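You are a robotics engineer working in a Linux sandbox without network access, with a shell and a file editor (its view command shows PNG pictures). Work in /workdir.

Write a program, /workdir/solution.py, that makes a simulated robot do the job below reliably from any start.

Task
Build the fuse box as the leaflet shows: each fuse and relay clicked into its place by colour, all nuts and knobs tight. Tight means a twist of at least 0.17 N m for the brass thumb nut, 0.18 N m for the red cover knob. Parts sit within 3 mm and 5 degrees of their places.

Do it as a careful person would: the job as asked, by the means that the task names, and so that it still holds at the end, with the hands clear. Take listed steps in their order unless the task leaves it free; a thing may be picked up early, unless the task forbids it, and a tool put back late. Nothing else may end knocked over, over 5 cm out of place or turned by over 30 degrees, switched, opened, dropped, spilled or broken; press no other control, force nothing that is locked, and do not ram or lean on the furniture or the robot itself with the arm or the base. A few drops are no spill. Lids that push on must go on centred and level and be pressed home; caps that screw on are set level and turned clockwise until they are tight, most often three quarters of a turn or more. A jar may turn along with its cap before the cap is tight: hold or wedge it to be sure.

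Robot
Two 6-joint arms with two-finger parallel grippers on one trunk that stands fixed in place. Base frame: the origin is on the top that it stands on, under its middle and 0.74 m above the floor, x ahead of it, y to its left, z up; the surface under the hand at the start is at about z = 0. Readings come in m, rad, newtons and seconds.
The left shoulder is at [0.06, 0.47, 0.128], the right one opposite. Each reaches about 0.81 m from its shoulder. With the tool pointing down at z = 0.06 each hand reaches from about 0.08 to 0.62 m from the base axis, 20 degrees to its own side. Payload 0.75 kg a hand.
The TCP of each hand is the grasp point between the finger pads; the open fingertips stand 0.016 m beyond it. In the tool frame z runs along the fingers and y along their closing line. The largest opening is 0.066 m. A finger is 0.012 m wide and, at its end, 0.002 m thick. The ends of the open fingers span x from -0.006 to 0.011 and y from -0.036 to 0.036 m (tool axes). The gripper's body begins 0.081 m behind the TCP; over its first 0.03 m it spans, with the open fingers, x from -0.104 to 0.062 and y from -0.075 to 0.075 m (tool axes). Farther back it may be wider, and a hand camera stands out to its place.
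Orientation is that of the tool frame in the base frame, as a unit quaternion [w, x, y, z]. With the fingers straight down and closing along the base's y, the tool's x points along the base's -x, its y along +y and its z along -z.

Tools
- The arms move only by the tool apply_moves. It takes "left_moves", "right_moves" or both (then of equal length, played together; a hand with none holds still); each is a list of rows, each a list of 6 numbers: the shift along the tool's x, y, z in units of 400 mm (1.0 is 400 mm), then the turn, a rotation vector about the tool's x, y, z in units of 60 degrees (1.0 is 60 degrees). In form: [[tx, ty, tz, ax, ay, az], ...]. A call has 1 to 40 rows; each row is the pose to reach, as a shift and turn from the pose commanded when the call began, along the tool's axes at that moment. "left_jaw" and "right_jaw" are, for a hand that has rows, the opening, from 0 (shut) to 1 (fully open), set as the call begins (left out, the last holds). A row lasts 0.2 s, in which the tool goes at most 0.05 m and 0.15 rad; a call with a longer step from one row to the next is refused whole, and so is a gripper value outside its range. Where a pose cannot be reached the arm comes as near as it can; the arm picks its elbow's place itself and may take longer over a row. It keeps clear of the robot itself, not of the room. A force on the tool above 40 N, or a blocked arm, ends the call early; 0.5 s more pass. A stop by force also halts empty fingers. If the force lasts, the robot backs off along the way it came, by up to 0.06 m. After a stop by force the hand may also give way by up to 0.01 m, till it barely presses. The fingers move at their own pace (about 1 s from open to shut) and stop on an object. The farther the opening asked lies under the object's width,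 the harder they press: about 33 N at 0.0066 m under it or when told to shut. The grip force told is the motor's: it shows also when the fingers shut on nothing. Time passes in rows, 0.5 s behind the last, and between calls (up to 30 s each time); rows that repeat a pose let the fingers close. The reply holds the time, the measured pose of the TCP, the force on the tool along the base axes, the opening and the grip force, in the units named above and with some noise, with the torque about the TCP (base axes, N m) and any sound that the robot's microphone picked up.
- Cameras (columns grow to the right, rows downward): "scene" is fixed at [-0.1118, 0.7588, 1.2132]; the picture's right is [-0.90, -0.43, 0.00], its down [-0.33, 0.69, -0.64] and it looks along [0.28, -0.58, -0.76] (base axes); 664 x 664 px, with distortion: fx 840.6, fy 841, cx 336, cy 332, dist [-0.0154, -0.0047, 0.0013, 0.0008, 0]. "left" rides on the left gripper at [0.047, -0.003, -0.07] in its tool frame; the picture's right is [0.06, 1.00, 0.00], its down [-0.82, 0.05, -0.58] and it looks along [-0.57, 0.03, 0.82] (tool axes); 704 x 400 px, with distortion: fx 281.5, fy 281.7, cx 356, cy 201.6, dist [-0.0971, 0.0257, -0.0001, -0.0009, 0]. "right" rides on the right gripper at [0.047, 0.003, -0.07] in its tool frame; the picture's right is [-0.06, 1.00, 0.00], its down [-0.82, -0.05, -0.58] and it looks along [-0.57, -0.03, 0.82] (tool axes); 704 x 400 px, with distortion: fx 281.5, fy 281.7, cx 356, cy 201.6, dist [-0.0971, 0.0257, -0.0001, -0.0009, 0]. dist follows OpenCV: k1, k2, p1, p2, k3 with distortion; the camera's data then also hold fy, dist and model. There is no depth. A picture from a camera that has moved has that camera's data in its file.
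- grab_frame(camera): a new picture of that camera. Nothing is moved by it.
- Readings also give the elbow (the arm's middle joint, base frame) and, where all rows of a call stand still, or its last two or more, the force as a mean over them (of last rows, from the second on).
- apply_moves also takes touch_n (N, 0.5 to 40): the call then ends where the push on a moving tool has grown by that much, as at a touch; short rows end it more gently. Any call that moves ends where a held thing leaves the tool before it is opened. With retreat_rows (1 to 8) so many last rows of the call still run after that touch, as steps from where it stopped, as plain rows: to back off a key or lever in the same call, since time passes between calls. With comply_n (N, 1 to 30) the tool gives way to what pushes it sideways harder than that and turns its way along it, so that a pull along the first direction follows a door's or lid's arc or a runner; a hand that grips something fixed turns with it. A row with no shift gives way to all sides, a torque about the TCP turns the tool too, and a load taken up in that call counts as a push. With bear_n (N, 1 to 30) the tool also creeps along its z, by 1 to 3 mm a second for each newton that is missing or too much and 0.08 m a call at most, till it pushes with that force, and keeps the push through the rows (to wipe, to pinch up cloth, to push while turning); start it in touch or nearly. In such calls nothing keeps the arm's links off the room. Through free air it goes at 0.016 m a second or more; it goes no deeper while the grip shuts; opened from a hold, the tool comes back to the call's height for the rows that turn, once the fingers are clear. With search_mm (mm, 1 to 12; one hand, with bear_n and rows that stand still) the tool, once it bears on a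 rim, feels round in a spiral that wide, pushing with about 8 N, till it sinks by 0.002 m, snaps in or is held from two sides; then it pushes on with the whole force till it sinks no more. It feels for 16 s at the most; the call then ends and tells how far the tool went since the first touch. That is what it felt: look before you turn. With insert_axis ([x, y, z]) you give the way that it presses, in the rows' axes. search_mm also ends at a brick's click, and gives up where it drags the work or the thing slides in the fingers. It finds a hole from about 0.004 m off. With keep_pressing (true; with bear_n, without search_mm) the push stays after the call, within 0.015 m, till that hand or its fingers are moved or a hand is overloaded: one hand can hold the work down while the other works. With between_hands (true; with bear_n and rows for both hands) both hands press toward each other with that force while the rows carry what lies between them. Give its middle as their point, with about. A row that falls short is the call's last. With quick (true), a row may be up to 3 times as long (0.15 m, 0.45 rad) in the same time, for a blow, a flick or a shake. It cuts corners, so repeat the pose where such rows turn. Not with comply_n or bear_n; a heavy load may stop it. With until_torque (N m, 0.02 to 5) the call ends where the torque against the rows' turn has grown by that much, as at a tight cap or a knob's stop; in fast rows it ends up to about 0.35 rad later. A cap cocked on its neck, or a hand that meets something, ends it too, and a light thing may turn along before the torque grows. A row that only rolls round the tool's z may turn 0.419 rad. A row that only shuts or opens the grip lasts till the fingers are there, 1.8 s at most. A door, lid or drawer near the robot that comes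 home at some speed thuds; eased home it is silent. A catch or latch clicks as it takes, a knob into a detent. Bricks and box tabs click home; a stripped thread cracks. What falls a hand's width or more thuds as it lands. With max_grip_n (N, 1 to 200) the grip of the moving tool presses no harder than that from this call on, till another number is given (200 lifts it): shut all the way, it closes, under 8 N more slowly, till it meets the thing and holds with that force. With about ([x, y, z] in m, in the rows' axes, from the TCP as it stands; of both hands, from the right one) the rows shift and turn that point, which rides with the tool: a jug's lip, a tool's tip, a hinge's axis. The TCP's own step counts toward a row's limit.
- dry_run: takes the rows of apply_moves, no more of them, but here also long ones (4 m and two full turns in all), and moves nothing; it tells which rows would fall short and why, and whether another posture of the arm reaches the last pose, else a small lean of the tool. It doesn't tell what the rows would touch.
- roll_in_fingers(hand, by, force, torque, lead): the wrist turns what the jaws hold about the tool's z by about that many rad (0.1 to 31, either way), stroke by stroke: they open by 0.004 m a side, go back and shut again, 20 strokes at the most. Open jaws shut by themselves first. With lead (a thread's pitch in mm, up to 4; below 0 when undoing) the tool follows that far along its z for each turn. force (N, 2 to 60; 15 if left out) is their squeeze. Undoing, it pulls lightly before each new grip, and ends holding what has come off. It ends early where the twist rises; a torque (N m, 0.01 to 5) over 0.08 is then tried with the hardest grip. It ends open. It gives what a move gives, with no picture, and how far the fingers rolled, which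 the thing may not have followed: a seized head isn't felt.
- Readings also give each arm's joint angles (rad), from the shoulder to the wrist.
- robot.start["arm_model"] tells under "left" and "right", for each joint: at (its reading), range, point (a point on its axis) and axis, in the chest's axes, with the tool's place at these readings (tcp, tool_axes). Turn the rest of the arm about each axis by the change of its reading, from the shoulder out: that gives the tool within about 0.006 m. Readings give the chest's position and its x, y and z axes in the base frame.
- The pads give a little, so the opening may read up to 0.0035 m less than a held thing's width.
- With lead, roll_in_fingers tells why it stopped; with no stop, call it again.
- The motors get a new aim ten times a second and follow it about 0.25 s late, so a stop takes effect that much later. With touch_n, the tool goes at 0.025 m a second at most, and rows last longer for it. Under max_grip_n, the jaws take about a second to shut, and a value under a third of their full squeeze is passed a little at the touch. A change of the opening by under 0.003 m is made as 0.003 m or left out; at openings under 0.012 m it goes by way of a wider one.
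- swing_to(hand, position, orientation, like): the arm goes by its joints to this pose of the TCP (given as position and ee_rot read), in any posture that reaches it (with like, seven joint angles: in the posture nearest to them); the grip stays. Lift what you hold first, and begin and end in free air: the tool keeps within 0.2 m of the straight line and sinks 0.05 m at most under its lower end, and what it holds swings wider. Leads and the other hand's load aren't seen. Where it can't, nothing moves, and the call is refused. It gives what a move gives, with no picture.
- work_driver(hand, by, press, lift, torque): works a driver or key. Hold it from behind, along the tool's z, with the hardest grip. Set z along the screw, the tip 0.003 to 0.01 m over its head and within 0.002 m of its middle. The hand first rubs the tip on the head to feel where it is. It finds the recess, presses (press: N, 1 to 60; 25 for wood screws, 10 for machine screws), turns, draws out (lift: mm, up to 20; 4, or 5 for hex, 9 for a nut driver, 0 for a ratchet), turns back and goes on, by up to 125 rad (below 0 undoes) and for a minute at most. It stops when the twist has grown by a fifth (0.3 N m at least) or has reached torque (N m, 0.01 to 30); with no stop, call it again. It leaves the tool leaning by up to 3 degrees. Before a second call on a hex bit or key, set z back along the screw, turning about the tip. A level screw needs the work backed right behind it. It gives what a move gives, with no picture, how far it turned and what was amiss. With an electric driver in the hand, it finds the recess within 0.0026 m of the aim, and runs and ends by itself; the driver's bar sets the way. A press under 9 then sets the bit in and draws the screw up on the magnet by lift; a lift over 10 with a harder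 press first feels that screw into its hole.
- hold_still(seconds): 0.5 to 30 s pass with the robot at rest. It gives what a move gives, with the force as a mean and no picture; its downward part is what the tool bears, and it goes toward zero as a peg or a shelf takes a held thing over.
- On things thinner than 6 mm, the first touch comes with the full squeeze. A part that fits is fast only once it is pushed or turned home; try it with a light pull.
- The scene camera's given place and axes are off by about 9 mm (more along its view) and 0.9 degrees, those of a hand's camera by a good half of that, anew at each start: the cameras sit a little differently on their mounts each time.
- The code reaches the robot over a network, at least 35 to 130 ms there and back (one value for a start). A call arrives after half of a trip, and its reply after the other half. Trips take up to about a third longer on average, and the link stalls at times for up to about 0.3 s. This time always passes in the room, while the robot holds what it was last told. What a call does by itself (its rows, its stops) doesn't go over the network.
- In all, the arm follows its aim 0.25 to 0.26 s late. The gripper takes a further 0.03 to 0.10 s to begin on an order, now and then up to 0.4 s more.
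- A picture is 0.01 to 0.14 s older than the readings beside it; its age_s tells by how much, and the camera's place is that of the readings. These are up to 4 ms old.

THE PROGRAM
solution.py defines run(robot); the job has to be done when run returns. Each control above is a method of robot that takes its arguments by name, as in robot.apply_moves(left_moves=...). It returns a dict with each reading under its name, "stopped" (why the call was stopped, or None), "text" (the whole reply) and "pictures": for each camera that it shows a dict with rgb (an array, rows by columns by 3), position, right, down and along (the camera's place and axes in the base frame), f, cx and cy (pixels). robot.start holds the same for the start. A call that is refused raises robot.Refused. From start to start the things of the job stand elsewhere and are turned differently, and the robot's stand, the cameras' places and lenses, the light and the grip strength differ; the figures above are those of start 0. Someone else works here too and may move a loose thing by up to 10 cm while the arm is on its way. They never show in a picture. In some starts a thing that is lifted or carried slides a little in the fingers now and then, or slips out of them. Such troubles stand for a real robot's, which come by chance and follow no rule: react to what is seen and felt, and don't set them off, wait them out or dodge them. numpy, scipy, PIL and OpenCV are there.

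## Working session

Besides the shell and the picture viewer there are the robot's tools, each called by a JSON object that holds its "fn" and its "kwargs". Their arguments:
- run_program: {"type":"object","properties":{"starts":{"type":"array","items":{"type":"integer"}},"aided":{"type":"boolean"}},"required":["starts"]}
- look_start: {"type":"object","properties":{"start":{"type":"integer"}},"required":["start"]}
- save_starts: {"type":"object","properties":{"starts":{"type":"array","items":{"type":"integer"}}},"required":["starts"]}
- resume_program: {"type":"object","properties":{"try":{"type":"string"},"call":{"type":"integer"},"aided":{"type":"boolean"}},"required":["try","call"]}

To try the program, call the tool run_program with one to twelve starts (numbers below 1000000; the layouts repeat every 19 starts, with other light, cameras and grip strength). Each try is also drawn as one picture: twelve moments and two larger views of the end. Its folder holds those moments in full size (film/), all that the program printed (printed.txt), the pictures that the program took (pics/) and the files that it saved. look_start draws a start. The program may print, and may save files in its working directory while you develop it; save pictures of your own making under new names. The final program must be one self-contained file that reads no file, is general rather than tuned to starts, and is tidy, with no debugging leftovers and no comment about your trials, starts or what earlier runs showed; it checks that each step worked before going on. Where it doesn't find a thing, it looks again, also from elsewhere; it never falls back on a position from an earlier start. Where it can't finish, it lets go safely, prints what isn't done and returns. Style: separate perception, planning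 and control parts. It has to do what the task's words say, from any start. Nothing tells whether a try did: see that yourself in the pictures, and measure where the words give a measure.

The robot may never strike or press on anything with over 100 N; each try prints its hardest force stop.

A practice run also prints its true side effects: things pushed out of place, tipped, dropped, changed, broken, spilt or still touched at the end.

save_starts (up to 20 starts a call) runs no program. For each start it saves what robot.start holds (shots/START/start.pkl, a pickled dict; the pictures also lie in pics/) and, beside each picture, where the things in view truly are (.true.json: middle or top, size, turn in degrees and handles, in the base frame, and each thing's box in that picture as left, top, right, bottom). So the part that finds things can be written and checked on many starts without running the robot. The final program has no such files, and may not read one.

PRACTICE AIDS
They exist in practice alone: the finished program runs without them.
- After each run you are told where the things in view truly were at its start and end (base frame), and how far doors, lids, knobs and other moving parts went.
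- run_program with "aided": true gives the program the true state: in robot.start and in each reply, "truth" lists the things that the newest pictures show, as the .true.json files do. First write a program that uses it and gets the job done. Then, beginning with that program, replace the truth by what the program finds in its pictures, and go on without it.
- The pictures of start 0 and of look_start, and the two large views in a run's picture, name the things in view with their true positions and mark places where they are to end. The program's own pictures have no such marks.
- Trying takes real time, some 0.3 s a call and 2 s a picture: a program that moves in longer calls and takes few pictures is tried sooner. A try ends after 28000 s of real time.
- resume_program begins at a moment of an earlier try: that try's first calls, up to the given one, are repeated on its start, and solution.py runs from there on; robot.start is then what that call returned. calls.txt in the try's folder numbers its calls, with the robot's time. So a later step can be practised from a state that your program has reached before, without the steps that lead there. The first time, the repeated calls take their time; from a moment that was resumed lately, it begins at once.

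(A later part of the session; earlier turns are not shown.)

```bash
cd /workdir; cat src/h_survey.py src/i_job.py
```

```text
# ======================================================================================
# The job: looking round
# ======================================================================================

FULL_TURN = np.arange(0, 360, 3) * DEG
HALF_TURN = FULL_TURN[:60]
LANDMARKS = {"box": box_model, "rack": rack_model, "tray": tray_model, "cover": model_of(COVER)}


def find_landmark(view, name, scales=(1.0,)):
    """The best fit of a large thing anywhere below the camera."""
    middle, span = carry(view.hand, -0.04 * X) * [1, 1, 0], 0.24
    if name == "box":
        guesses = propose_box(view, middle, span, FULL_TURN, scales)
    elif name == "cover":
        guesses = propose_cover(view, middle, span, HALF_TURN, scales)
    else:
        size = RACK_SIZE if name == "rack" else TRAY_SIZE
        guesses = [guess @ turn(Z, angle) for angle in (0, np.pi)
                   for guess in propose_plate(view, size, middle, span, HALF_TURN, scales)]
    return best_fit([view], LANDMARKS[name], guesses, spread_of(3, 6, 2.5, 2))


def is_sure(fit):
    return fit.share > 0.7 and fit.matched > 85


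class Lookout:
    """Finds the things of the job with the hands' cameras and keeps the arms calibrated."""

    def __init__(self, bench, hands):
        self.bench, self.hands, self.sightings, self.places = bench, hands, [], {}

    def find_camera(self, arm):
        views, home = [], self.hands.home(arm)
        for index in range(9):
            aside = shift(-0.015 * index, -0.04 * index * home[1, 3], -0.04)
            self.hands.travel(arm, aside @ home, WIDEST / (1 + index % 2))
            views.append(arm.look())
            mount = find_mount(views, arm.mount) if len(views) > 2 else None
            if mount is not None:
                note(arm.side, 'mount', untwist(inverse(arm.mount) @ mount) * 1000, origin(mount) * 1000)  #DEV
                arm.mount = mount
                return
        raise Setback(f"the {arm.side} camera does not show its fingers")

    def view_of(self, arm, point, heading, distance, lean=0.0):
        hand, solids = viewpoint(arm, point, heading, distance, lean), self.bench.solids(self.hands.part)
        while clearance(carry(hand, gripper_points(WIDEST)), solids) < 6 * MM:
            hand = shift(z=10 * MM) @ hand
        self.hands.travel(arm, hand)
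        return arm.look()

    def record(self, arm, view, name, fit):
        pose = alike(fit.pose, yaw_of(self.bench.box)) if name in ("cover", "tray") else fit.pose
        doubt = spread_of(0.5, 3, 0.6, 0.3) if name == "tray" else spread_of(0.2, 0.2, 0.06, 0.06)
        self.sightings.append(Sighting(arm.chain, view.joints, name, inverse(view.hand) @ pose,
                                       fit.covariance + np.diag(doubt ** 2)))
        self.places = calibrate(self.sightings)
        self.bench.fixtures.update({name: self.places[name] for name in FIXTURES if name in self.places})
        note('sight', arm.side, name, P6(fit.pose), round(fit.matched), round(fit.share, 2), 'chi', calibrate.last.std().round(2))  #DEV

    def seek(self, arm, name, distances):
        """Looks over the arm's half of the table until the thing is seen."""
        side = np.sign(arm.chain.shoulder[1])
        for x, y in product((0.27, 0.37, 0.17), distances):
            view = self.view_of(arm, np.array([x, side * y, 0]), -side * np.pi / 2, 0.29, 0.35)
            fit = find_landmark(view, name, (0.92, 0.96, 1, 1.04, 1.08))
            if is_sure(fit):
                return self.record(arm, view, name, fit)
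            note('not seen', name, P6(fit.pose), round(fit.matched), round(fit.share, 2))  #DEV
        raise Setback(f"the {name} was not found")

    def circle_round(self, arm, name, stances):
        """Views a large thing from several sides, which also calibrates the arm."""
        views, side = [], np.sign(arm.chain.shoulder[1])
        for heading, lean, distance in stances:
            view = self.view_of(arm, origin(self.places[name]), -side * heading * DEG, distance, lean * DEG)
            fit = fit_model([view], LANDMARKS[name], self.places[name], spread_of(4, 4, 1.5, 1.5))
            if not is_sure(fit):
                fit = find_landmark(view, name, (0.92, 0.96, 1, 1.04, 1.08))
            if is_sure(fit):
                self.record(arm, view, name, fit)
            else: note('missed', name, P6(fit.pose), round(fit.matched), round(fit.share, 2))  #DEV
            views.append(view)
        for view in views:
            arm.orient(view)
        return views

    def survey_right(self):
        arm = self.hands.right
        self.find_camera(arm)
        self.seek(arm, "box", (0.13, 0.25, 0.02))
        self.circle_round(arm, "box", ((170, 10, 0.24), (90, 0, 0.22), (20, 25, 0.24), (-40, 0, 0.24)))
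        self.seek(arm, "rack", (0.42, 0.3, 0.55))
        views = self.circle_round(arm, "rack", ((0, 20, 0.26), (-60, 10, 0.22), (90, 0, 0.2)))
        rack = self.bench.fixtures["rack"]
        for slots, family in ((FUSE_SLOTS, FUSES), (RELAY_SLOTS, RELAYS)):
            kinds = [step.kind for step in STEPS if step.kind in family.values()]
            poses = [rack @ frame(slot) for slot in slots]
            self.bench.parts += map(Part, sort_by_colour(views, poses, kinds), poses)
        note([p.kind.name for p in self.bench.parts])  #DEV

    def survey_left(self):
        arm = self.hands.left
        self.find_camera(arm)
        self.circle_round(arm, "box", ((90, 10, 0.27), (130, 0, 0.23), (50, 0, 0.23)))
        self.seek(arm, "cover", (0.2, 0.32, 0.08))
        self.circle_round(arm, "cover", ((170, 15, 0.25), (-50, 0, 0.25)))
        self.bench.parts.append(Part(COVER, self.places["cover"]))
        self.seek(arm, "tray", (0.2, 0.32, 0.08))
        views = self.circle_round(arm, "tray", ((-60, 0, 0.23), (0, 20, 0.25), (150, 10, 0.22), (90, 20, 0.21)))
        for kind, count in ((MAIN_FUSE, 1), (KNOB, 2), (NUT, 2), (WASHER, 2)):
            for pose in self.discover(views, kind, origin(self.bench.fixtures["tray"]))[:count]:
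                self.bench.parts.append(Part(kind, pose))
                note(kind.name, P6(pose))  #DEV

    def discover(self, views, kind, middle, astray=None):
        """Poses of the parts of a kind in sight, other than those that are known; best first."""
        floors = 0.0, TRAY_SIZE[2], RACK_SIZE[2], BOX_TOP
        if kind is WASHER:
            guesses = [guess for view, floor in product(views, floors)
                       for guess in propose_washers(view, np.r_[middle[:2], floor], 0.14)]
        elif kind.hue:
            guesses = [level(*view.point_at(pixel, floor + 0.6 * kind.height)[:2], floor, yaw * DEG)
                       for view in views for pixel in coloured_spots(view, kind) for floor in floors
                       for yaw in ([0] if kind.round else range(0, 180, 20))]
        else:
            guesses = []
        guesses = [guess for guess in guesses if abs(self.bench.floor_at(origin(guess)) - guess[2, 3]) < MM]
        if kind is WASHER:
            guesses += washers_at_pegs(self.bench.fixtures["tray"])
        spread = spread_of(2, 0.6, 2 if kind is WASHER else 0.5, 6)
        fits = [fit_model(views, model_of(kind), guess, spread) for guess in guesses]
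        known = [self.bench.pose_of(part) for part in self.bench.parts
                 if part is not astray and part.kind is not COVER]
        found = []
        for fit in sorted(fits, key=lambda fit: -fit.matched * fit.share):
            if fit.share > 0.68 and fit.matched > 28 and all(apart(fit.pose, other) > 12 * MM for other in known + found):
                found.append(fit.pose)
                note('   discovered', kind.name, P6(fit.pose), round(fit.matched), round(fit.share, 2))  #DEV
        return found

    def nearest_arm(self, point):
        return min(self.hands.arms, key=lambda arm: np.linalg.norm(point - arm.chain.shoulder))

    def search(self, part):
        """Looks for a part round where it was last."""
        for offset in np.vstack([np.zeros(3), 0.11 * spokes(5)]):
            middle = np.clip(origin(part.pose) + offset, [0.12, -0.6, 0], [0.44, 0.6, 0])
            arm = self.nearest_arm(middle)
            views = [self.view_of(arm, middle, arm.chain.bearing(middle) + swivel * DEG, 0.22, 15 * DEG)
                     for swivel in (-45, 45)]
            if part.kind is COVER:
                found = [fit.pose for fit in (find_landmark(view, "cover") for view in views) if is_sure(fit)]
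            else:
                found = self.discover(views, part.kind, middle, part)
            if found:
                part.pose, part.astray = found[0], False
                return
        raise Setback(f"the {part.kind.name} was not found")

    def locate(self, arm, part, heading):
        """Takes a close look at a loose part and updates its pose."""
        kind = part.kind
        headings = [heading + 50 * DEG, heading] if tilt_of(part.pose) > 15 * DEG else [heading]
        distance = 0.19 if kind is COVER else 0.135
        views = [self.view_of(arm, carry(part.pose, kind.height * Z), way, distance, 10 * DEG) for way in headings]
        fit = fit_model(views, model_of(kind), part.pose, spread_of(2, 0.3, 3 if len(views) > 1 else 0.3, 2))
        note('locate', kind.name, P6(fit.pose), gap(part.pose, fit.pose)[:3] * 1000, round(fit.matched), round(fit.share, 2))  #DEV
        if fit.share < 0.5 or fit.matched < 20:
            part.astray = True
            raise Setback(f"the {kind.name} is not where it was")
        part.pose = fit.pose

    def see_hold(self, view):
        """Updates how the held part sits in the fingers."""
        model, guess = model_of(self.hands.part.kind), view.hand @ self.hands.hold
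        fit = fit_model([view], model, guess, np.r_[mm(1, 0.5, 0.6), 0.5 * DEG, 1 * DEG, 0.5 * DEG])
        note('  hold', P6(inverse(guess) @ fit.pose), round(fit.matched), round(fit.share, 2))  #DEV
        if fit.share < 0.8:
            tips = view.hand @ frame(FINGERTIP)
            guesses = [tips @ turn(Y, angle * DEG) @ inverse(tips) @ guess for angle in range(-24, 25, 8)]
            slid = best_fit([view], model, guesses, np.r_[mm(3, 0.5, 2), 0.5 * DEG, 4 * DEG, 0.5 * DEG])
            note('  slid?', P6(inverse(guess) @ slid.pose), round(slid.matched), round(slid.share, 2))  #DEV
            if slid.matched > 1.25 * fit.matched:
                fit = slid
        if fit.share < 0.35:
            raise Setback("it does not show in the fingers")
        self.hands.hold = inverse(view.hand) @ fit.pose

    def assembly(self, view):
        mounted = [(part.kind, part.seat) for part in self.bench.parts if part.seat is not None]
        held = [(self.hands.part.kind, inverse(self.bench.box) @ view.hand @ self.hands.hold)] if self.hands.part else []
        return assembly_model(mounted, held)

    def see_box(self, view):
        """Updates the box's pose from a close picture."""
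        fit = fit_model([view], self.assembly(view), levelled(self.bench.box, 0), spread_of(1.8, 0.5, 0.2, 0.6))
        note('  box', P6(fit.pose), P6(inverse(self.bench.box) @ fit.pose)[[0, 1, 5]], round(fit.matched), round(fit.share, 2))  #DEV
        if fit.share > 0.55 and fit.matched > 20:
            self.bench.fixtures["box"] = fit.pose
            return True
        return False

    def find_box(self, arm):
        """Looks for the box from farther off."""
        for swivel in (0, 50, -50):
            middle = origin(self.bench.box)
            view = self.view_of(arm, middle, arm.chain.bearing(middle) + swivel * DEG, 0.29, 15 * DEG)
            guesses = [self.bench.box, *propose_box(view, middle, 0.15, FULL_TURN, [1.0])]
            fit = best_fit([view], self.assembly(view), guesses, spread_of(4, 1, 0.4, 2))
            note('  find box', P6(fit.pose), round(fit.matched), round(fit.share, 2))  #DEV
            if fit.share > 0.6 and fit.matched > 70:
                self.bench.fixtures["box"] = fit.pose
                return
        raise Setback("the box was not found")

    def is_seated(self, arm, part, seat):
        """Whether a part shows at this pose in the box's frame, from here or from another side."""
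        for swivel in (0, 60, -120):
            if swivel:
                view = self.view_of(arm, origin(self.bench.box @ seat), heading_of(arm.pose) + swivel * DEG, 0.17)
            else:
                view = arm.look()
            self.see_box(view)
            fit = fit_model([view], model_of(part.kind), self.bench.box @ seat, spread_of(0.6, 2, 1.5, 1))
            note('  seated?', part.kind.name, P6(inverse(self.bench.box @ seat) @ fit.pose), round(fit.matched), round(fit.share, 2))  #DEV
            if fit.share > 0.5 and steps_for(self.bench.box @ seat, fit.pose, 3 * MM, 5 * DEG) < 1:
                return True
        return False


# ======================================================================================
# The job: building the box
# ======================================================================================

ATTEMPTS = 6
HOVER = 12 * MM
PROBES = np.vstack([np.zeros(3), 0.9 * MM * spokes(5)])  # where a hole is tried, round the aim
PRESSES = 23, 29, 34, 36  # N
FREE_DROP = 5.4 * MM  # of a nut down its stud, before the thread takes
SNUG, TIGHT = 0.12, 0.21  # N m


class Fitter:
    """Fetches, mounts and fastens the parts."""

    def __init__(self, robot):
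        self.troubles = Setback, robot.Refused
        self.bench = Bench()
        self.hands = Hands(robot, self.bench)
        self.lookout = Lookout(self.bench, self.hands)

    def complete(self, step):
        part = self.bench.loose(step.kind)[0]
        for _ in range(ATTEMPTS):
            try:
                return self.perform(step, part)
            except self.troubles as trouble:
                print(f"{step}: {trouble}")
                note('SETBACK', step, trouble); checkpoint(self, 'setback')  #DEV
                with suppress(*self.troubles):
                    self.recover()
        raise Setback(f"gave up on {step}")

    def recover(self):
        self.hands.notice_loss()
        arm = self.hands.working
        if not self.hands.part and arm.opening < 0.5 * WIDEST:
            arm.open_to(arm.opening + 6 * MM)
        self.hands.withdraw()

    def perform(self, step, part):
        self.hands.notice_loss()
        if part.seat is None and not self.hands.part:
            self.fetch(step, part)
        if part.seat is None:
            self.mount(step)
        if step.kind.shape == "nut":
            self.screw(step, part)
        self.hands.withdraw()
        if step.kind.shape == "block":
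            if not part.clicked:
                self.press_home(part)
        elif not self.lookout.is_seated(self.way.arm, part, self.way.seat):
            part.pose, part.seat, part.astray = self.bench.pose_of(part), None, True
            raise Setback("it does not show in its place")

    def fetch(self, step, part):
        """Gets a part into the hand that will mount it, by way of the table if need be."""
        if part.astray:
            self.lookout.search(part)
        way = self.way = best_way(self.hands.arms, step, part, self.bench.box)
        note('STEP', step, way.arm.side, np.degrees(way.lean), np.degrees(yaw_of(way.seat)))  #DEV
        heading = yaw_of(self.bench.box @ way.seat)
        if not can_take(way.arm, part, heading, way.lean):
            self.take(next(arm for arm in self.hands.arms if arm is not way.arm), part, heading, 0.0)
            self.lay_aside()
        self.take(way.arm, part, heading, way.lean)

    def take(self, arm, part, heading, lean):
        if part.kind.round:
            bearing = arm.chain.bearing(origin(part.pose))
            heading = bearing + (np.clip(wrapped(heading - bearing), -1, 1) if arm is self.way.arm else 0)
        grip, _ = roomiest_grip(arm, part, heading, lean, self.bench.solids(part))
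        self.lookout.locate(arm, part, heading_of(grip))
        self.hands.grasp(arm, part, *roomiest_grip(arm, part, heading_of(grip), lean, self.bench.solids(part)))

    def lay_aside(self):
        part = self.hands.part
        if part.kind is COVER:
            self.hands.set_down(alike(part.pose, yaw_of(self.hands.held_pose)))
        else:
            self.hands.set_down(frame(meeting_place(self.hands.arms, self.bench.solids(part))))
        self.hands.withdraw()

    def over_seat(self, height, offset=(0, 0, 0)):
        """The hand's pose that holds the part so high over its seat."""
        return self.hands.hand_for(frame(offset + height * Z) @ self.bench.box @ self.way.seat)

    def height(self):
        """How high the held part is over its seat."""
        note('    at', P6(inverse(self.bench.box @ self.way.seat) @ self.hands.held_pose), self.way.arm.reply[self.way.arm.side + '_contact_force'])  #DEV
        return (inverse(self.bench.box @ self.way.seat) @ self.hands.held_pose)[2, 3]

    def take_aim(self, step):
        """Holds the part over its place and sees both in one picture."""
        arm = self.way.arm
        for _ in range(3):
            self.hands.travel(arm, self.over_seat(step.entry + HOVER + (LID_SIZE[2] if step.kind is COVER else 0)))
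            view = arm.look()
            self.lookout.see_hold(view)
            if not self.lookout.see_box(view):
                self.lookout.find_box(arm)
            elif apart(self.hands.held_pose, self.bench.box @ self.way.seat) < 5 * MM:
                return
        raise Setback("its place does not show")

    def mount(self, step):
        self.take_aim(step)
        for offset in PROBES:
            if self.enters(step, offset):
                break
        else:
            if step.kind.shape != "block":
                self.lay_aside()
            raise Setback("it does not go in")
        arm, part, seat = self.way.arm, self.hands.part, self.way.seat
        if step.kind.shape == "block":
            part.clicked = self.press(lambda: self.over_seat(self.height() - MM))
        elif step.kind.shape == "nut":
            seat = seat @ shift(z=step.entry - FREE_DROP)
        else:
            arm.move(self.over_seat(0.5 * MM), speed=0.03)
            self.height()  #DEV
        self.hands.let_go(seat)

    def enters(self, step, offset):
        """Lowers the part a little; tells whether it sank rather than stood on a rim."""
        arm, point = self.way.arm, origin(self.hands.hold)
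        if step.kind is COVER:
            point = carry(self.hands.hold, LID_SIZE[2] * Z)
        if step.kind.shape == "block":
            arm.dip(self.over_seat(step.entry, offset), point, 5 * MM, within=0.5 * MM)
            return self.height() < step.entry - 1.5 * MM
        arm.dip(self.over_seat(step.entry, offset), point, 5.5 * MM, within=0.35 * MM)
        if step.kind.shape == "nut":
            self.height()  #DEV
            arm.move(self.over_seat(min(self.height(), step.entry - 3 * MM), offset), push=4)
            self.height()  #DEV
            arm.roll(min(1.0, stroke_range(arm)[1]), 1.0, until_torque=SNUG)
        return self.height() < step.entry - 2.5 * MM

    def press(self, aim):
        """Pushes down harder and harder till something clicks."""
        arm, clicks = self.way.arm, self.way.arm.clicks
        for force in PRESSES:
            with suppress(Setback):
                arm.move(aim(), push=force)
            note('    press', force, arm.reply[arm.side + '_contact_force'], carry(inverse(self.bench.box), carry(arm.pose, FINGERTIP)) * 1000)  #DEV
            if arm.clicks > clicks:
                break
        arm.nudge(np.zeros(6))
        return arm.clicks > clicks

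    def press_home(self, part):
        """Presses on a plugged part's top with the shut fingers."""
        arm = self.way.arm
        self.lookout.see_box(arm.look())
        seat = self.bench.pose_of(part)
        touch = shift(z=part.kind.grip_depth) @ grip_on(part.kind, seat, yaw_of(seat), self.way.lean)
        self.hands.travel(arm, shift(z=20 * MM) @ touch, opening=8 * MM)
        arm.dip(shift(z=10 * MM) @ touch, FINGERTIP, 6 * MM, within=0.6 * MM)
        part.clicked = self.press(lambda: shift(z=arm.pose[2, 3] - touch[2, 3] - MM) @ touch)
        proud = arm.pose[2, 3] - touch[2, 3]
        self.hands.withdraw()
        if not part.clicked and proud > 1.5 * MM:
            raise Setback("it does not click in")

    def regrip(self, part):
        """Opens, winds the wrist back and takes the nut again; gives the room for a stroke."""
        arm, kind = self.way.arm, part.kind
        arm.open_to(kind.size[1] + 7 * MM)
        nut = self.bench.pose_of(part)
        if steps_for(arm.pose, grip_on(kind, nut, heading_of(arm.pose)), 8 * MM, 8 * DEG) > 1:
            self.hands.travel(arm, shift(z=15 * MM) @ grip_on(kind, nut, yaw_of(nut)), kind.size[1] + 7 * MM)
        back, ahead = stroke_range(arm)
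        arm.roll(back, 2.0)
        view = arm.look()
        self.lookout.see_box(view)
        fit = fit_model([view], model_of(kind), self.bench.pose_of(part), spread_of(1, 0.3, 0.3, 1))
        note('  nut', P6(inverse(self.bench.pose_of(part)) @ fit.pose), round(fit.share, 2), 'z', part.seat[2, 3])  #DEV
        nut = levelled(fit.pose) if fit.share > 0.55 else self.bench.pose_of(part)
        arm.settle(grip_on(kind, nut, heading_of(arm.pose)), ROLL_TIP, within=0.6 * MM)
        arm.open_to(0)
        if not arm.holds(kind):
            raise Setback("the fingers missed it")
        return ahead - back

    def screw(self, step, part):
        """Runs a nut or knob down, stroke by stroke, till it resists the twist that is asked."""
        arm, room = self.way.arm, 0.0
        while part.seat[2, 3] > step.seat[2] - 4 * MM:
            if room < 0.8:
                room = self.regrip(part)
            near_seat = part.seat[2, 3] < step.seat[2] + 1.3 * step.kind.pitch
            turned = arm.roll(room, 0.9 if near_seat else 2.0, until_torque=SNUG)
            room -= turned
            part.seat = part.seat @ shift(z=-step.kind.pitch * max(turned, 0.5) / (2 * np.pi))
            note('  stroke', round(turned, 2), 'z', round(part.seat[2, 3] * 1000, 1), 'tips', carry(inverse(self.bench.pose_of(part)), carry(arm.pose, ROLL_TIP)) * 1000, arm.reply[arm.side + '_moment'], arm.opening)  #DEV
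            if arm.stopped:
                if room < 0.8 or not arm.holds(step.kind):
                    room = self.regrip(part)
                turned = arm.roll(0.7, 0.2, until_torque=TIGHT)
                note('  tighten', round(turned, 3), arm.stopped)  #DEV
                room -= turned
                if "torque" in str(arm.stopped):
                    part.seat = self.way.seat
                    return arm.open_to(step.kind.size[1] + 7 * MM)
        raise Setback("it does not get tight")

    def leave(self):
        """Lays down what is held and takes the hands away."""
        with suppress(*self.troubles):
            self.hands.notice_loss()
            if self.hands.part:
                self.lay_aside()
        with suppress(*self.troubles):
            self.hands.park()


def run(robot):
    fitter, left_to_do = Fitter(robot), list(STEPS)
    try:
        fitter.hands.begin()
        fitter.lookout.survey_right()
        fitter.lookout.survey_left()
        while left_to_do:
            fitter.complete(left_to_do[0])
            left_to_do.pop(0)
    except fitter.troubles as trouble:
        print(f"Stopped: {trouble}")
    fitter.leave()
    print("Not done: " + ", ".join(map(str, left_to_do)) if left_to_do else "The fuse box is built.")
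```

```bash
cd /workdir; cat dev/mock.py; tail -30 /tmp/m1.txt; tail -30 /tmp/m2.txt; cat exp/e6.py; cat dev/hooks.py; cat dev/build.sh dev/cp.sh dev/ed.py
```

```text
# kinematic dry run of the job logic: perfect vision, no physics
exec(open('/workdir/dev/lib.py').read())
import traceback
note=keep=moved=nudged=checkpoint=lambda *a:None
class Mock:
    class Refused(Exception): pass
    def __init__(s,n):
        s.start=start_of(n); s.t=0; s.calls=0; s.pics=0; s.kind=None; s.turned=0; s.warn=set()
        s.a={h:Arm(s,h) for h in('left','right')}; s.cmd={h:a.reading for h,a in s.a.items()}; s.q={h:a.joints for h,a in s.a.items()}; s.w={h:.066 for h in s.a}
    def reply(s,h,**k):
        c=s.a[h].chain; q=s.q[h]+c.lag(s.q[h])[0]; P=c.forward(q)[0]; x,y,z,w=Rotation.from_matrix(P[:3,:3]).as_quat(); a=np.zeros(7); a[c.used]=q; s.calls+=1
        return {h+'_position':origin(P),h+'_ee_rot':[w,x,y,z],h+'_joint angles':a,h+'_width':s.w[h],h+'_contact_force':0,h+'_moment':0,h+'_grip_force':0,'stopped':None,**k}
    def swing_to(s,hand,position,orientation,like):
        w,x,y,z=orientation; s.cmd[hand]=frame(position,Rotation.from_quat([x,y,z,w]).as_matrix()); c=s.a[hand].chain; s.q[hand]=c.solve(s.cmd[hand],np.array(like)[c.used]); s.t+=1; return s.reply(hand)
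    def grab_frame(s,camera): s.pics+=1; return s.start
    def apply_moves(s,**k):
        h='left' if 'left_moves' in k else 'right'; c=s.a[h].chain; last=P0=s.cmd[h]; assert len(k[h+'_moves'])<=40
        F=s.F; w=s.w[h]
        if h+'_jaw' in k: s.w[h]=k[h+'_jaw']*.066 or s.kind.size[1]-.001
        for i,r in enumerate(k[h+'_moves']):
            P=P0@twist(np.array(r)*ROW_UNITS); assert steps_for(last,P,.05,.419 if not np.any(r[:5]) else .15)<=1; last=P; s.q[h]=c.solve(P,s.q[h])
            if (s.q[h]<c.limits[:,0]).any() or (s.q[h]>c.limits[:,1]).any(): s.warn.add(f'limit {h} {np.argmax((s.q[h]<c.limits[:,0])|(s.q[h]>c.limits[:,1]))+1} {s.step}')
            if s.kind and i%2==0:
                o=w+np.clip(s.w[h]-w,-.013*i,.013*i); pts=gripper_points(o); pts=pts[pts[:,2]<.012]
                d=clearance(carry(c.forward(s.q[h]+c.lag(s.q[h])[0])[0],pts),F.bench.solids(s.part))
                if d<-.001 and not s.pushing: s.warn.add(f'hit {h} {s.step}')
        s.t+=.2*len(k[h+'_moves'])+.6; x={}; s.cmd[h]=last
        if 'until_torque' in k:
            s.turned+=r[5]*ROW_UNITS[5]
            if s.turned>40: x['stopped']='torque'
        r=s.reply(h,heard='snap' if s.pushing else None,**x)
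        if x: s.cmd[h]=reading_of(r,h)
        return r
fit_model=lambda views,model,guess,spread:(model(np.array([.1,.1,.2])),Fit(guess,200,1.,np.eye(6)*1e-8))[1]
find_mount=lambda views,told:told
calibrate=lambda S:{s.thing:TRUE[s.thing] for s in S}; calibrate.last=np.zeros(2)
find_landmark=lambda view,name,scales=1:Fit(TRUE[name],200,1.,np.eye(6)*1e-8)
sort_by_colour=lambda v,p,k:list(k)
Lookout.discover=lambda s,views,kind,middle,astray=None:TRUE[kind]
_mv=Arm.move
def mv(s,*g,**k): s.robot.pushing=k.get('push',0)>10; _mv(s,*g,**k); s.robot.pushing=False if not k.get('push') else s.robot.pushing
Arm.move=mv
for n in map(int,sys.argv[1:]):
    T={t['name']:t for t in truth(n)}; L=lambda t,z=0:level(*t['centre'][:2],z,np.radians(t['yaw']))
    off=round((np.mean([t['centre'][1] for t in truth(n) if 'blade' in t['name']])+.45)/.05)*.05; tray=level(.38,.16+off,0,-np.pi/2)
    TRUE={'box':L(T['fuse box body'])@shift(y=-.034),'cover':L(T['clear cover']),'rack':level(.26,-.45+off,0,-np.pi/2),'tray':tray,MAIN_FUSE:[L(T['main fuse'],.006)@turn(Z,np.pi/2)],
          WASHER:[tray@frame(p) for p in PEGS],NUT:[tray@shift(-.015,0,.006),tray@shift(-.065,.022,.006)],KNOB:[tray@shift(-.075,-.025,.006),tray@shift(-.107,.02,.006)]}
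    r=Mock(n); r.step='survey'; F=r.F=Fitter(r); t0=time.time(); ways=[]
    try:
        F.hands.begin(); F.lookout.survey_right(); F.lookout.survey_left(); ts=[round(r.t)]
        for st in STEPS:
            r.kind=st.kind; r.turned=0; r.step=str(st); r.part=F.bench.loose(st.kind)[0]; F.complete(st); ts.append(round(r.t)); ways.append(F.way.arm.side[0]+(str(round(-F.way.lean/DEG)) if F.way.lean else ''))
        F.leave()
    except Exception: traceback.print_exc()
    print(n,' '.join(ways),'t',ts[0],np.diff(ts)[[0,1,3,5,10,-3,-2,-1]] if len(ts)>20 else ts,round(r.t),'calls',r.calls,'pics',r.pics,'cpu',round(time.time()-t0),sorted(r.warn),flush=True)
    self.screw(step, part)
    ~~~~~~~~~~^^^^^^^^^^^^
  File "/workdir/src/i_job.py", line 195, in screw
    turned = arm.roll(room, 0.9 if near_seat else 2.0, until_torque=SNUG)
  File "/workdir/src/f_control.py", line 165, in roll
    self.play([np.eye(6)[5] * angle * (index + 1) / count for index in range(count)], **options)
    ~~~~~~~~~^^^^^^^^^^^^^^^^^^^^^^^^^^^^^^^^^^^^^^^^^^^^^^^^^^^^^^^^^^^^^^^^^^^^^^^^^^^^^^^^^^^
  File "/workdir/src/f_control.py", line 79, in play
    self.read(self.robot.apply_moves(**options))
              ~~~~~~~~~~~~~~~~~~~~~~^^^^^^^^^^^
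  File "/workdir/dev/mock.py", line 21, in apply_moves
    P=P0@twist(np.array(r)*ROW_UNITS); assert steps_for(last,P,.05,.419 if not np.any(r[:5]) else .15)<=1; last=P; s.q[h]=c.solve(P,s.q[h])
                                              ^^^^^^^^^^^^^^^^^^^^^^^^^^^^^^^^^^^^^^^^^^^^^^^^^^^^^^^^^^^
AssertionError
2 r r r r r r r r r r r r r r r r r l16 t 115 [115, 169, 225, 281, 429, 581, 609, 636, 664, 692, 718, 746, 773, 801, 829, 857, 885, 913, 944] 989 calls 422 pics 92 cpu 28 ['hit left part 19 (red knob)', 'limit left 6 part 19 (red knob)']
Traceback (most recent call last):
  File "/workdir/dev/mock.py", line 52, in <module>
    r.kind=st.kind; r.turned=0; r.step=str(st); r.part=F.bench.loose(st.kind)[0]; F.complete(st); ts.append(round(r.t)); ways.append(F.way.arm.side[0]+(str(round(-F.way.lean/DEG)) if F.way.lean else ''))
                                                                                  ~~~~~~~~~~^^^^
  File "/workdir/src/i_job.py", line 32, in complete
    raise Setback(f"gave up on {step}")
Setback: gave up on part 6 (grey relay)
part 6 (grey relay): it is out of the arm's reach
part 6 (grey relay): it is out of the arm's reach
part 6 (grey relay): it is out of the arm's reach
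part 6 (grey relay): it is out of the arm's reach
part 6 (grey relay): it is out of the arm's reach
part 6 (grey relay): it is out of the arm's reach
13 r r r r r t 115 [115, 169, 225, 282, 440, 602] 627 calls 250 pics 63 cpu 18 ['hit right part 4 (brass nut)', 'hit right part 5 (brass nut)']
18 r r r r r r r r r r r r r r r r r r32 r r t 114 [ 54  56 149  27  28  26 156 149] 1250 calls 540 pics 113 cpu 38 []
    self.read(self.robot.apply_moves(**options))
              ~~~~~~~~~~~~~~~~~~~~~~^^^^^^^^^^^
  File "/workdir/dev/mock.py", line 21, in apply_moves
    P=P0@twist(np.array(r)*ROW_UNITS); assert steps_for(last,P,.05,.419 if not np.any(r[:5]) else .15)<=1; last=P; s.q[h]=c.solve(P,s.q[h])
                                              ^^^^^^^^^^^^^^^^^^^^^^^^^^^^^^^^^^^^^^^^^^^^^^^^^^^^^^^^^^^
AssertionError
15 r r r r r r r r r r r r r r r r r r40 t 115 [115, 169, 225, 282, 433, 587, 614, 642, 669, 698, 725, 753, 781, 809, 838, 866, 895, 923, 950] 1000 calls 424 pics 92 cpu 29 ['limit left 6 part 19 (red knob)']
Traceback (most recent call last):
  File "/workdir/dev/mock.py", line 52, in <module>
    r.kind=st.kind; r.turned=0; r.step=str(st); r.part=F.bench.loose(st.kind)[0]; F.complete(st); ts.append(round(r.t)); ways.append(F.way.arm.side[0]+(str(round(-F.way.lean/DEG)) if F.way.lean else ''))
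                                                                                  ~~~~~~~~~~^^^^
  File "/workdir/src/i_job.py", line 26, in complete
    return self.perform(step, part)
           ~~~~~~~~~~~~^^^^^^^^^^^^
  File "/workdir/src/i_job.py", line 48, in perform
    self.screw(step, part)
    ~~~~~~~~~~^^^^^^^^^^^^
  File "/workdir/src/i_job.py", line 195, in screw
    turned = arm.roll(room, 0.9 if near_seat else 2.0, until_torque=SNUG)
  File "/workdir/src/f_control.py", line 165, in roll
    self.play([np.eye(6)[5] * angle * (index + 1) / count for index in range(count)], **options)
    ~~~~~~~~~^^^^^^^^^^^^^^^^^^^^^^^^^^^^^^^^^^^^^^^^^^^^^^^^^^^^^^^^^^^^^^^^^^^^^^^^^^^^^^^^^^^
  File "/workdir/src/f_control.py", line 79, in play
    self.read(self.robot.apply_moves(**options))
              ~~~~~~~~~~~~~~~~~~~~~~^^^^^^^^^^^
  File "/workdir/dev/mock.py", line 21, in apply_moves
    P=P0@twist(np.array(r)*ROW_UNITS); assert steps_for(last,P,.05,.419 if not np.any(r[:5]) else .15)<=1; last=P; s.q[h]=c.solve(P,s.q[h])
                                              ^^^^^^^^^^^^^^^^^^^^^^^^^^^^^^^^^^^^^^^^^^^^^^^^^^^^^^^^^^^
AssertionError
7 r r r r r r r r r r r r r r r r r l4 t 115 [115, 170, 227, 284, 442, 603, 632, 659, 687, 715, 741, 769, 797, 824, 852, 880, 908, 936, 967] 1013 calls 430 pics 92 cpu 30 ['limit left 6 part 19 (red knob)']
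def run(robot):
    robot = Spy(robot); F = Fitter(robot)
    things = robot.start['truth']; things = things['things'] if isinstance(things, dict) else things
    yaw = round([t for t in things if t['name'] == 'fuse box body'][0]['yaw'])
    todo = {0: STEPS[:5], 1: STEPS[5:17], 2: STEPS[17:]}[{-63: 0, -101: 0, -70: 0, -97: 1, -90: 1, -94: 1, -115: 1, -102: 1, -81: 2, -75: 2, -105: 2, -77: 2}.get(yaw, 1)]
    try:
        F.hands.begin(); F.lookout.survey_right()
        if todo[0].kind.shape != 'block': F.lookout.survey_left()
        for step in todo:
            checkpoint(F, str(step)); F.complete(step)
            if DEV['time'] > 900: break
    except F.troubles as e: note('STOPPED', e)
    except Exception: note('CRASH', traceback.format_exc())
    F.leave(); note('END')
ATTEMPTS = 3
import sys, pickle, time, os, traceback
np.set_printoptions(precision=2, suppress=True, linewidth=200)
DEV = dict(log=None, calls=0, pics=0, views=[], moves=[], time=0)
def P6(p): return np.r_[origin(p)*1000, np.degrees(untwist(inverse(levelled(p))@p)[3:5]), np.degrees(yaw_of(p))].round(1)
def note(*a):
    if DEV['log'] is None: DEV['log'] = open('log.txt', 'w', buffering=1)
    print(f"[{DEV['calls']}|p{DEV['pics']}|{DEV['time']:.0f}s]", *a, file=DEV['log'])
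def keep(arm, view):
    view.index = DEV['pics']
    with open('views.pkl', 'ab') as f: pickle.dump(dict(index=DEV['pics'], side=arm.side, joints=view.joints, opening=view.opening, hand=view.hand, pose=view.pose, mount=arm.mount, call=DEV['calls']), f)
def moved(arm, path, sense, goal, push):
    with open('moves.pkl', 'ab') as f: pickle.dump(dict(side=arm.side, start=path[0], goal=path[-1], sense=sense, got=arm.joints, miss=gap(goal, arm.pose), push=push, call=DEV['calls'], J=arm.chain.forward(path[-1])[1], n=len(path)), f)
def nudged(arm, before, change):
    with open('nudges.pkl', 'ab') as f: pickle.dump(dict(side=arm.side, before=before, change=change, got=arm.joints, call=DEV['calls'], lag=arm.chain.lag(before), off=arm.out_of_step, opening=arm.opening, J=arm.slopes(FINGERTIP)), f)
KNOWN = ('left', 'right', 'taken', 'chest', 'text', 'time', 'stopped', 'truth', 'pictures', 'stops so far', 'arm_model')
class Spy:
    def __init__(s, robot): s._r = robot; s.start = robot.start; s.Refused = robot.Refused; s.truth = robot.start.get('truth')
    def __getattr__(s, name):
        def call(**kw):
            try: r = getattr(s._r, name)(**kw)
            except s.Refused as e: note('REFUSED', name, e); raise
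            DEV['calls'] += 1; DEV['time'] = r.get('time', DEV['time'])
            if r.get('pictures'): DEV['pics'] += 1
            if r.get('truth') and r.get('pictures'):
                s.truth = r['truth']
                with open('truth.pkl', 'ab') as f: pickle.dump((DEV['calls'], DEV['pics'], s.truth), f)
            extra = {k: v for k, v in r.items() if not k.startswith(KNOWN)}
            if extra or r.get('stopped'): note('   <', name, r.get('stopped'), extra)
            return r
        return call
def _register():
    import types
    m = types.ModuleType(Bench.__module__); m.__dict__.update(globals()); sys.modules[Bench.__module__] = m
    return {k.name: k for k in [*FUSES.values(), *RELAYS.values(), MAIN_FUSE, WASHER, NUT, KNOB, COVER]}
def checkpoint(job, name):
    _register()
    class P(pickle.Pickler):
        def persistent_id(s, o): return o.name if isinstance(o, Kind) else 'robot' if isinstance(o, Spy) else 'Refused' if o is getattr(job, 'troubles', (0, 0))[1] and o != 0 else None
    with open(f"cp_{DEV['calls']}.pkl", 'wb') as f: P(f).dump(job)
    note('CHECKPOINT', DEV['calls'], name)
def restore(robot, data, call):
    import io, base64
    kinds = _register(); DEV['calls'] = call
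    class U(pickle.Unpickler):
        def persistent_load(s, i): return robot.Refused if i == 'Refused' else kinds.get(i, robot)
    return U(io.BytesIO(base64.b64decode(data))).load()
#!/bin/sh
# build.sh [script]: with a script, a practice build; without, the final file
cd /workdir
if [ -n "$1" ]; then cat src/*.py dev/hooks.py "$@" > solution.py
else cat src/*.py | grep -v '#DEV' > solution.py; fi
python3 -m py_compile solution.py
#!/bin/sh
# cp.sh run call script : build a script that resumes from a checkpoint (CP, CP_CALL)
cd /workdir; echo "CP='$(base64 -w0 runs/$1/cp_$2.pkl)'; CP_CALL=$2" > tmp/cp.py; dev/build.sh tmp/cp.py $3
def sub(path, old, new, count=1):
    import glob
    path = glob.glob('/workdir/src/' + path + '*')[0] if '/' not in path else '/workdir/' + path
    s = open(path).read(); assert old in s, (path, old); open(path, 'w').write(s.replace(old, new, count))
```

```bash
cd /workdir; cat src/c_vision.py
```

```text
# ======================================================================================
# Perception: pictures, edges and model fitting
# ======================================================================================

PROFILE_STEP = 0.5  # px between the samples of a profile across an edge


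class View:
    """A picture with its lens, its camera's pose and the pixels that no finger hides."""

    def __init__(self, picture):
        self.rgb = cv2.GaussianBlur(np.asarray(picture["rgb"], np.float32), (0, 0), 0.7)
        self.focal = np.array([picture["f"], picture.get("fy", picture["f"])], float)
        self.centre = np.array([picture["cx"], picture["cy"]], float) - 0.5
        self.distortion = np.array(picture.get("dist", np.zeros(5)), float)
        axes = np.column_stack([picture["right"], picture["down"], picture["along"]])
        self.pose = frame(picture["position"], Rotation.from_matrix(axes).as_matrix())
        self.clear = np.ones(self.rgb.shape[:2], np.float32)
        self.joints = self.hand = self.opening = None

    def pixels(self, points):
        """Pixels of points in the camera's frame."""
        flat = np.clip(points[..., :2] / np.maximum(points[..., 2:], 1e-4), -3, 3)
        x, y = flat[..., 0], flat[..., 1]
        k1, k2, p1, p2 = self.distortion[:4]
        r2 = np.minimum(x * x + y * y, 3.0)
        radial = 1 + r2 * (k1 + k2 * r2)
        bent = np.stack([x * radial + 2 * p1 * x * y + p2 * (r2 + 2 * x * x),
                         y * radial + 2 * p2 * x * y + p1 * (r2 + 2 * y * y)], -1)
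        return bent * self.focal + self.centre

    def project(self, pose, points):
        return self.pixels(carry(inverse(self.pose) @ pose, points))

    def point_at(self, pixel, height):
        """Where the ray through a pixel meets a level plane."""
        flat = cv2.undistortPoints(np.reshape((pixel - self.centre) / self.focal, (1, 1, 2)),
                                   np.eye(3), self.distortion).ravel()
        ray = self.pose[:3, :3] @ np.r_[flat, 1]
        return origin(self.pose) + ray * (height - self.pose[2, 3]) / min(ray[2], -1e-3)

    def shows(self, pixels):
        return sample(self.clear, pixels, cv2.BORDER_CONSTANT) > 0.99

    def hide(self, pose, outline, margin=7):
        """Marks what lies behind a closed outline as hidden."""
        outline = np.asarray(outline)
        dense = np.linspace(outline, np.roll(outline, -1, 0), 12, axis=1).reshape(-1, 3)
        polygon = [np.round(self.project(pose, dense)).astype(np.int32)]
        cv2.fillPoly(self.clear, polygon, 0)
        cv2.polylines(self.clear, polygon, True, 0, margin)

    def colours(self, pose, points):
        """Colours of those of the points that are in sight."""
        pixels = self.project(pose, points)
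        return sample(self.rgb, pixels)[self.shows(pixels)]

    def plan(self, image, middle, span, cell):
        """The image laid on the level plane through middle, and the plane's points."""
        steps = np.arange(-span, span + cell / 2, cell)
        points = np.stack(np.meshgrid(steps, steps, [0.0]), -1)[:, :, 0] + middle
        pixels = self.project(np.eye(4), points)
        return sample(image, pixels), self.shows(pixels), points


def sample(image, pixels, border=cv2.BORDER_REPLICATE):
    grid = np.asarray(pixels, np.float32).reshape(len(pixels), -1, 2)
    values = cv2.remap(image, grid, None, cv2.INTER_LINEAR, borderMode=border)
    return values.reshape(pixels.shape[:-1] + image.shape[2:])


def brightness(rgb):
    return rgb.mean(-1)


def chroma(rgb):
    """Colour as a complex number: its angle is the hue, its size the saturation."""
    red, green, blue = np.moveaxis(rgb, -1, 0)
    return (red - (green + blue) / 2 + 0.866j * (green - blue)) / (rgb.max(-1) + 12)


def ramp(value, low, high):
    return np.clip((value - low) / (high - low), 0, 1).astype(np.float32)


def tinted(hue, width, weak=0.12, strong=0.3):
    """A measure from 0 to 1 of how well colours match a hue (degrees)."""
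    def likeness(rgb):
        colour = chroma(rgb) * np.exp(-1j * hue * DEG)
        return ramp(abs(colour), weak, strong) * ramp(abs(np.angle(colour)) / DEG, 2 * width, width)
    return likeness


def greyness(rgb):
    return ramp(abs(chroma(rgb)), 0.25, 0.1)


def redness(rgb):
    return rgb[..., 0] - rgb[..., 1:].mean(-1)


def across(values, pixels):
    """The profiles so many pixels further in and further out."""
    steps = round(pixels / PROFILE_STEP)
    return np.roll(values, steps, 1), np.roll(values, -steps, 1)


def any_step(profiles):
    inner, outer = across(profiles, 1)
    return np.linalg.norm(inner - outer, axis=-1) / 14


def bright_inside(profiles):
    inner, outer = across(brightness(profiles), 1)
    return (inner - outer) / 8


def dark_inside(profiles):
    return -bright_inside(profiles)


def colour_inside(likeness):
    def strength(profiles):
        inner, outer = across(likeness(profiles), 2.5)
        return any_step(profiles) * ramp(inner - outer, -0.15, 0.45) * ramp(inner, 0, 0.3)
    return strength


def line_of(measure, half_width, contrast):
    def strength(profiles):
        values = measure(profiles)
        inner, outer = across(values, half_width)
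        is_line = ramp(values - np.maximum(inner, outer), -contrast / 4, contrast / 4)
        return (values - (inner + outer) / 2) * is_line / contrast
    return strength


@dataclass
class Edge:
    """Points along an edge of a model. Strength rates profiles; 1 is a faint edge."""
    points: np.ndarray
    along: np.ndarray
    outward: np.ndarray
    strength: Callable
    noise: float = 1.0  # px

    def moved(self, pose):
        axes = pose[:3, :3].T
        return Edge(carry(pose, self.points), self.along @ axes, self.outward @ axes,
                    self.strength, self.noise)

    def only(self, keep):
        return Edge(self.points[keep], self.along[keep], self.outward[keep],
                    self.strength, self.noise)

    def unhidden(self, solids, eye):
        hidden = np.zeros(len(self.points), bool)
        for solid in solids:
            hidden |= solid.hides(self.points, eye)
        return self.only(~hidden)


def joined(edges):
    stacks = [np.vstack([getattr(edge, name) for edge in edges])
              for name in ("points", "along", "outward")]
    return Edge(*stacks, edges[0].strength, edges[0].noise)


def polygon(corners, spacing, strength, noise=1.0):
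    points, along = [], []
    for start, end in zip(corners, np.roll(corners, -1, 0)):
        count = int(np.linalg.norm(end - start) / spacing)
        for share in np.linspace(0, 1, count + 2)[1:-1]:
            points.append(start + share * (end - start))
            along.append(unit(end - start))
    points, along = np.reshape(points, (-1, 3)), np.reshape(along, (-1, 3))
    return Edge(points, along, unit(points - np.mean(corners, 0)), strength, noise)


def rectangle(x, y, z, width, depth):
    return np.array([[x + a * width / 2, y + b * depth / 2, z]
                     for a, b in ((-1, -1), (1, -1), (1, 1), (-1, 1))])


def circle(middle, radius, strength, noise=1.0, count=28):
    outward = spokes(count)
    return Edge(middle + radius * outward, np.cross(Z, outward), outward, strength, noise)


def flanks(eye, place, radius, low, high, strength, noise):
    """The two sides of an upright cylinder."""
    outward = np.repeat([[1], [-1]], 5, 0) * unit(np.cross(Z, np.r_[place[:2] - eye[:2], 0]))
    heights = np.tile(np.linspace(low, high, 7)[1:-1], 2)[:, None]
    return Edge(np.r_[place[:2], 0] + radius * outward + heights * Z, np.tile(Z, (10, 1)),
                outward, strength, noise)


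def hull_from(eye, vertices):
    """The vertices on the outline of a convex body, in order."""
    ahead = unit(vertices.mean(0) - eye)
    sideways = np.linalg.svd(ahead[None])[2][1:]
    rays = vertices - eye
    flat = (rays @ sideways.T) / (rays @ ahead)[:, None]
    return vertices[cv2.convexHull(flat.astype(np.float32), returnPoints=False).ravel()]


def bevelled_box(size, foot=0.0, bevel=1.1 * MM):
    half = size / 2
    return np.array([(foot + half[2]) * Z + np.array(signs) * (half - bevel * (1 - axis))
                     for signs in product((-1, 1), repeat=3) for axis in np.eye(3)])


class Profiles:
    """Edge strengths along the normals of a model's edges, as the pictures show them."""

    def __init__(self, views, model, pose, reach):
        self.offsets = np.arange(-reach, reach + 0.01, PROFILE_STEP)
        border = 10
        wide = np.arange(-border, len(self.offsets) + border) * PROFILE_STEP - reach
        strengths, slopes, noises, shown = [], [], [], []
        nudged = [pose @ twist(step) for step in np.eye(6) * 1e-5]
        edges = [(view, edge) for view in views
                 for edge in model(origin(inverse(pose) @ view.pose)) if len(edge.points)]
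        for view, edge in edges:
            pixels = view.project(pose, edge.points)
            along = unit(view.project(pose, edge.points + 1e-4 * edge.along) - pixels)
            outward = view.project(pose, edge.points + 1e-4 * edge.outward) - pixels
            normal = along[:, ::-1] * [-1, 1]
            normal *= np.where((normal * outward).sum(1) < 0, -1, 1)[:, None]
            line = pixels[:, None] + wide[:, None] * normal[:, None]
            colours = np.mean([sample(view.rgb, line + side * along[:, None])
                               for side in (-1.3, 0, 1.3)], 0)
            strengths.append((edge.strength(colours) * view.shows(line))[:, border:-border])
            slopes.append(np.column_stack(
                [((view.project(other, edge.points) - pixels) * normal).sum(1) / 1e-5
                 for other in nudged]))
            noises.append(np.full(len(pixels), edge.noise))
            shown.append(view.shows(pixels))
        self.shown = np.concatenate(shown)
        self.strengths = np.maximum(np.vstack(strengths), 0)[self.shown]
        self.slopes = np.vstack(slopes)[self.shown]
        self.noises = np.concatenate(noises)[self.shown]

    def peaks(self):
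        """How far out each edge point truly lies (px), and how sure that is (0 to 1)."""
        nearness = np.exp(-0.7 * (self.offsets / self.offsets[-1]) ** 2)
        best = (np.sqrt(self.strengths) * nearness)[:, 1:-1].argmax(1) + 1
        rows = np.arange(len(best))
        for _ in range(2):
            uphill = np.argmax([self.strengths[rows, best + side] for side in (-1, 0, 1)], 0)
            best = np.clip(best + uphill - 1, 1, len(self.offsets) - 2)
        before, peak, after = (self.strengths[rows, best + side] for side in (-1, 0, 1))
        fraction = np.clip((after - before) / (2 * (2 * peak - before - after) + 1e-9), -1, 1)
        sure = ramp(peak, 0.5, 1.5) * (peak >= np.maximum(before, after))
        return self.offsets[best] + PROFILE_STEP * fraction, sure

    def best_guess(self, spread):
        """The change of pose within the spread that puts most points on an edge."""
        random = np.random.default_rng(0)
        votes = self.strengths / (self.strengths + 2) / self.noises[:, None]
        rows = np.arange(len(votes))
        leaders = np.zeros((1, 6))
        for scale, count in ((1.2, 2500), (0.35, 60), (0.12, 40)):
            blur = max(1.0, 0.2 * scale * self.offsets[-1])
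            soft = gaussian_filter1d(maximum_filter1d(votes, int(blur) | 1), blur)
            soft[:, [0, -1]] = 0
            jitter = random.normal(size=(count, len(leaders), 6)) * spread * scale
            guesses = np.vstack([leaders, (leaders + jitter).reshape(-1, 6)])
            places = (guesses @ self.slopes.T - self.offsets[0]) / PROFILE_STEP + 0.5
            scores = soft[rows, np.clip(places, 0, votes.shape[1] - 1).astype(int)].sum(1)
            scores *= 1 - 0.004 * ((guesses / spread) ** 2).sum(1)
            leaders = guesses[np.argsort(-scores)[:25]]
        return leaders[0]


@dataclass
class Fit:
    pose: np.ndarray
    matched: float = 0.0  # number of edge points that lie on an edge
    share: float = 0.0  # their share of the points in sight
    covariance: np.ndarray = None


def spread_of(flat, height, tilt, yaw):
    """How far a pose may be off, from millimetres and degrees."""
    return np.array([flat * MM, flat * MM, height * MM, tilt * DEG, tilt * DEG, yaw * DEG])


def fit_model(views, model, guess, spread):
    """Moves a model from the guess onto the pictures' edges; model(eye) gives its edges."""
    pose = guess
    found = Profiles(views, model, pose, 2)
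    for scale in (1, 0.3):
        if len(found.slopes) < 8:
            return Fit(guess)
        reach = 3 * np.percentile(np.linalg.norm(found.slopes * spread * scale, axis=1), 80)
        if reach > 3:
            found = Profiles(views, model, pose, min(round(reach) + 1, 60))
            pose = pose @ twist(found.best_guess(spread * scale))
    for reach in (4, 3, 2):
        found = Profiles(views, model, pose, reach)
        if len(found.slopes) < 8:
            return Fit(guess)
        offsets, sure = found.peaks()
        drift, step = untwist(inverse(guess) @ pose), np.zeros(6)
        for _ in range(6):
            misses = offsets - found.slopes @ step
            weights = sure / found.noises ** 2 / (1 + (misses / (0.3 * reach)) ** 2) ** 2
            information = found.slopes.T @ (found.slopes * weights[:, None]) + np.diag(spread ** -2)
            step = np.linalg.solve(
                information, found.slopes.T @ (weights * offsets) - drift / spread ** 2)
        pose = pose @ twist(step)
    matched = float((sure * (abs(misses) < 0.5 + 0.6 * found.noises)).sum())
    return Fit(pose, matched, matched / len(sure), np.linalg.inv(information))


def best_fit(views, model, guesses, spread):
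    return max((fit_model(views, model, guess, spread) for guess in guesses),
               key=lambda fit: fit.matched * fit.share, default=Fit(np.eye(4)))


def propose(view, image, patches, middle, span, yaws, scales=(1.0,), cell=1.5 * MM, count=4):
    """Level poses near middle where a pattern of (corners, weight) patches suits the image."""
    plan, shown, points = view.plan(image, middle, span, cell)
    size = int(max(np.linalg.norm(corners[:, :2], axis=1).max() for corners, _ in patches)
               * max(scales) / cell) + 12
    around = cv2.GaussianBlur(plan * shown, (0, 0), 5) / (
        cv2.GaussianBlur(shown.astype(np.float32), (0, 0), 5) + 1e-3)
    plan = np.pad((plan - around) * shown, size)
    eye, proposals = origin(view.pose), []
    for yaw, scale in product(yaws, scales):
        pattern = np.zeros((2 * size + 1,) * 2, np.float32)
        for corners, weight in patches:
            layer = np.zeros((6 * size + 3,) * 2, np.float32)
            flat = 3 * (carry(turn(Z, yaw), corners)[:, :2] * scale / cell + size) + 1
            cv2.fillPoly(layer, [np.round(flat).astype(np.int32)], weight)
            pattern += cv2.resize(layer, pattern.shape, interpolation=cv2.INTER_AREA)
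        pattern = cv2.GaussianBlur(pattern, (0, 0), 1.0)
        match = cv2.matchTemplate(plan, pattern / np.linalg.norm(pattern), cv2.TM_CCORR)
        for _ in range(count if len(yaws) == 1 else 1):
            _, score, _, (column, row) = cv2.minMaxLoc(match)
            cv2.circle(match, (column, row), 6, -1e9, -1)
            place = eye + (points[row, column] - eye) / scale
            proposals.append((score, level(*place, yaw)))
    return [pose for _, pose in sorted(proposals, key=lambda item: -item[0])[:count]]
```

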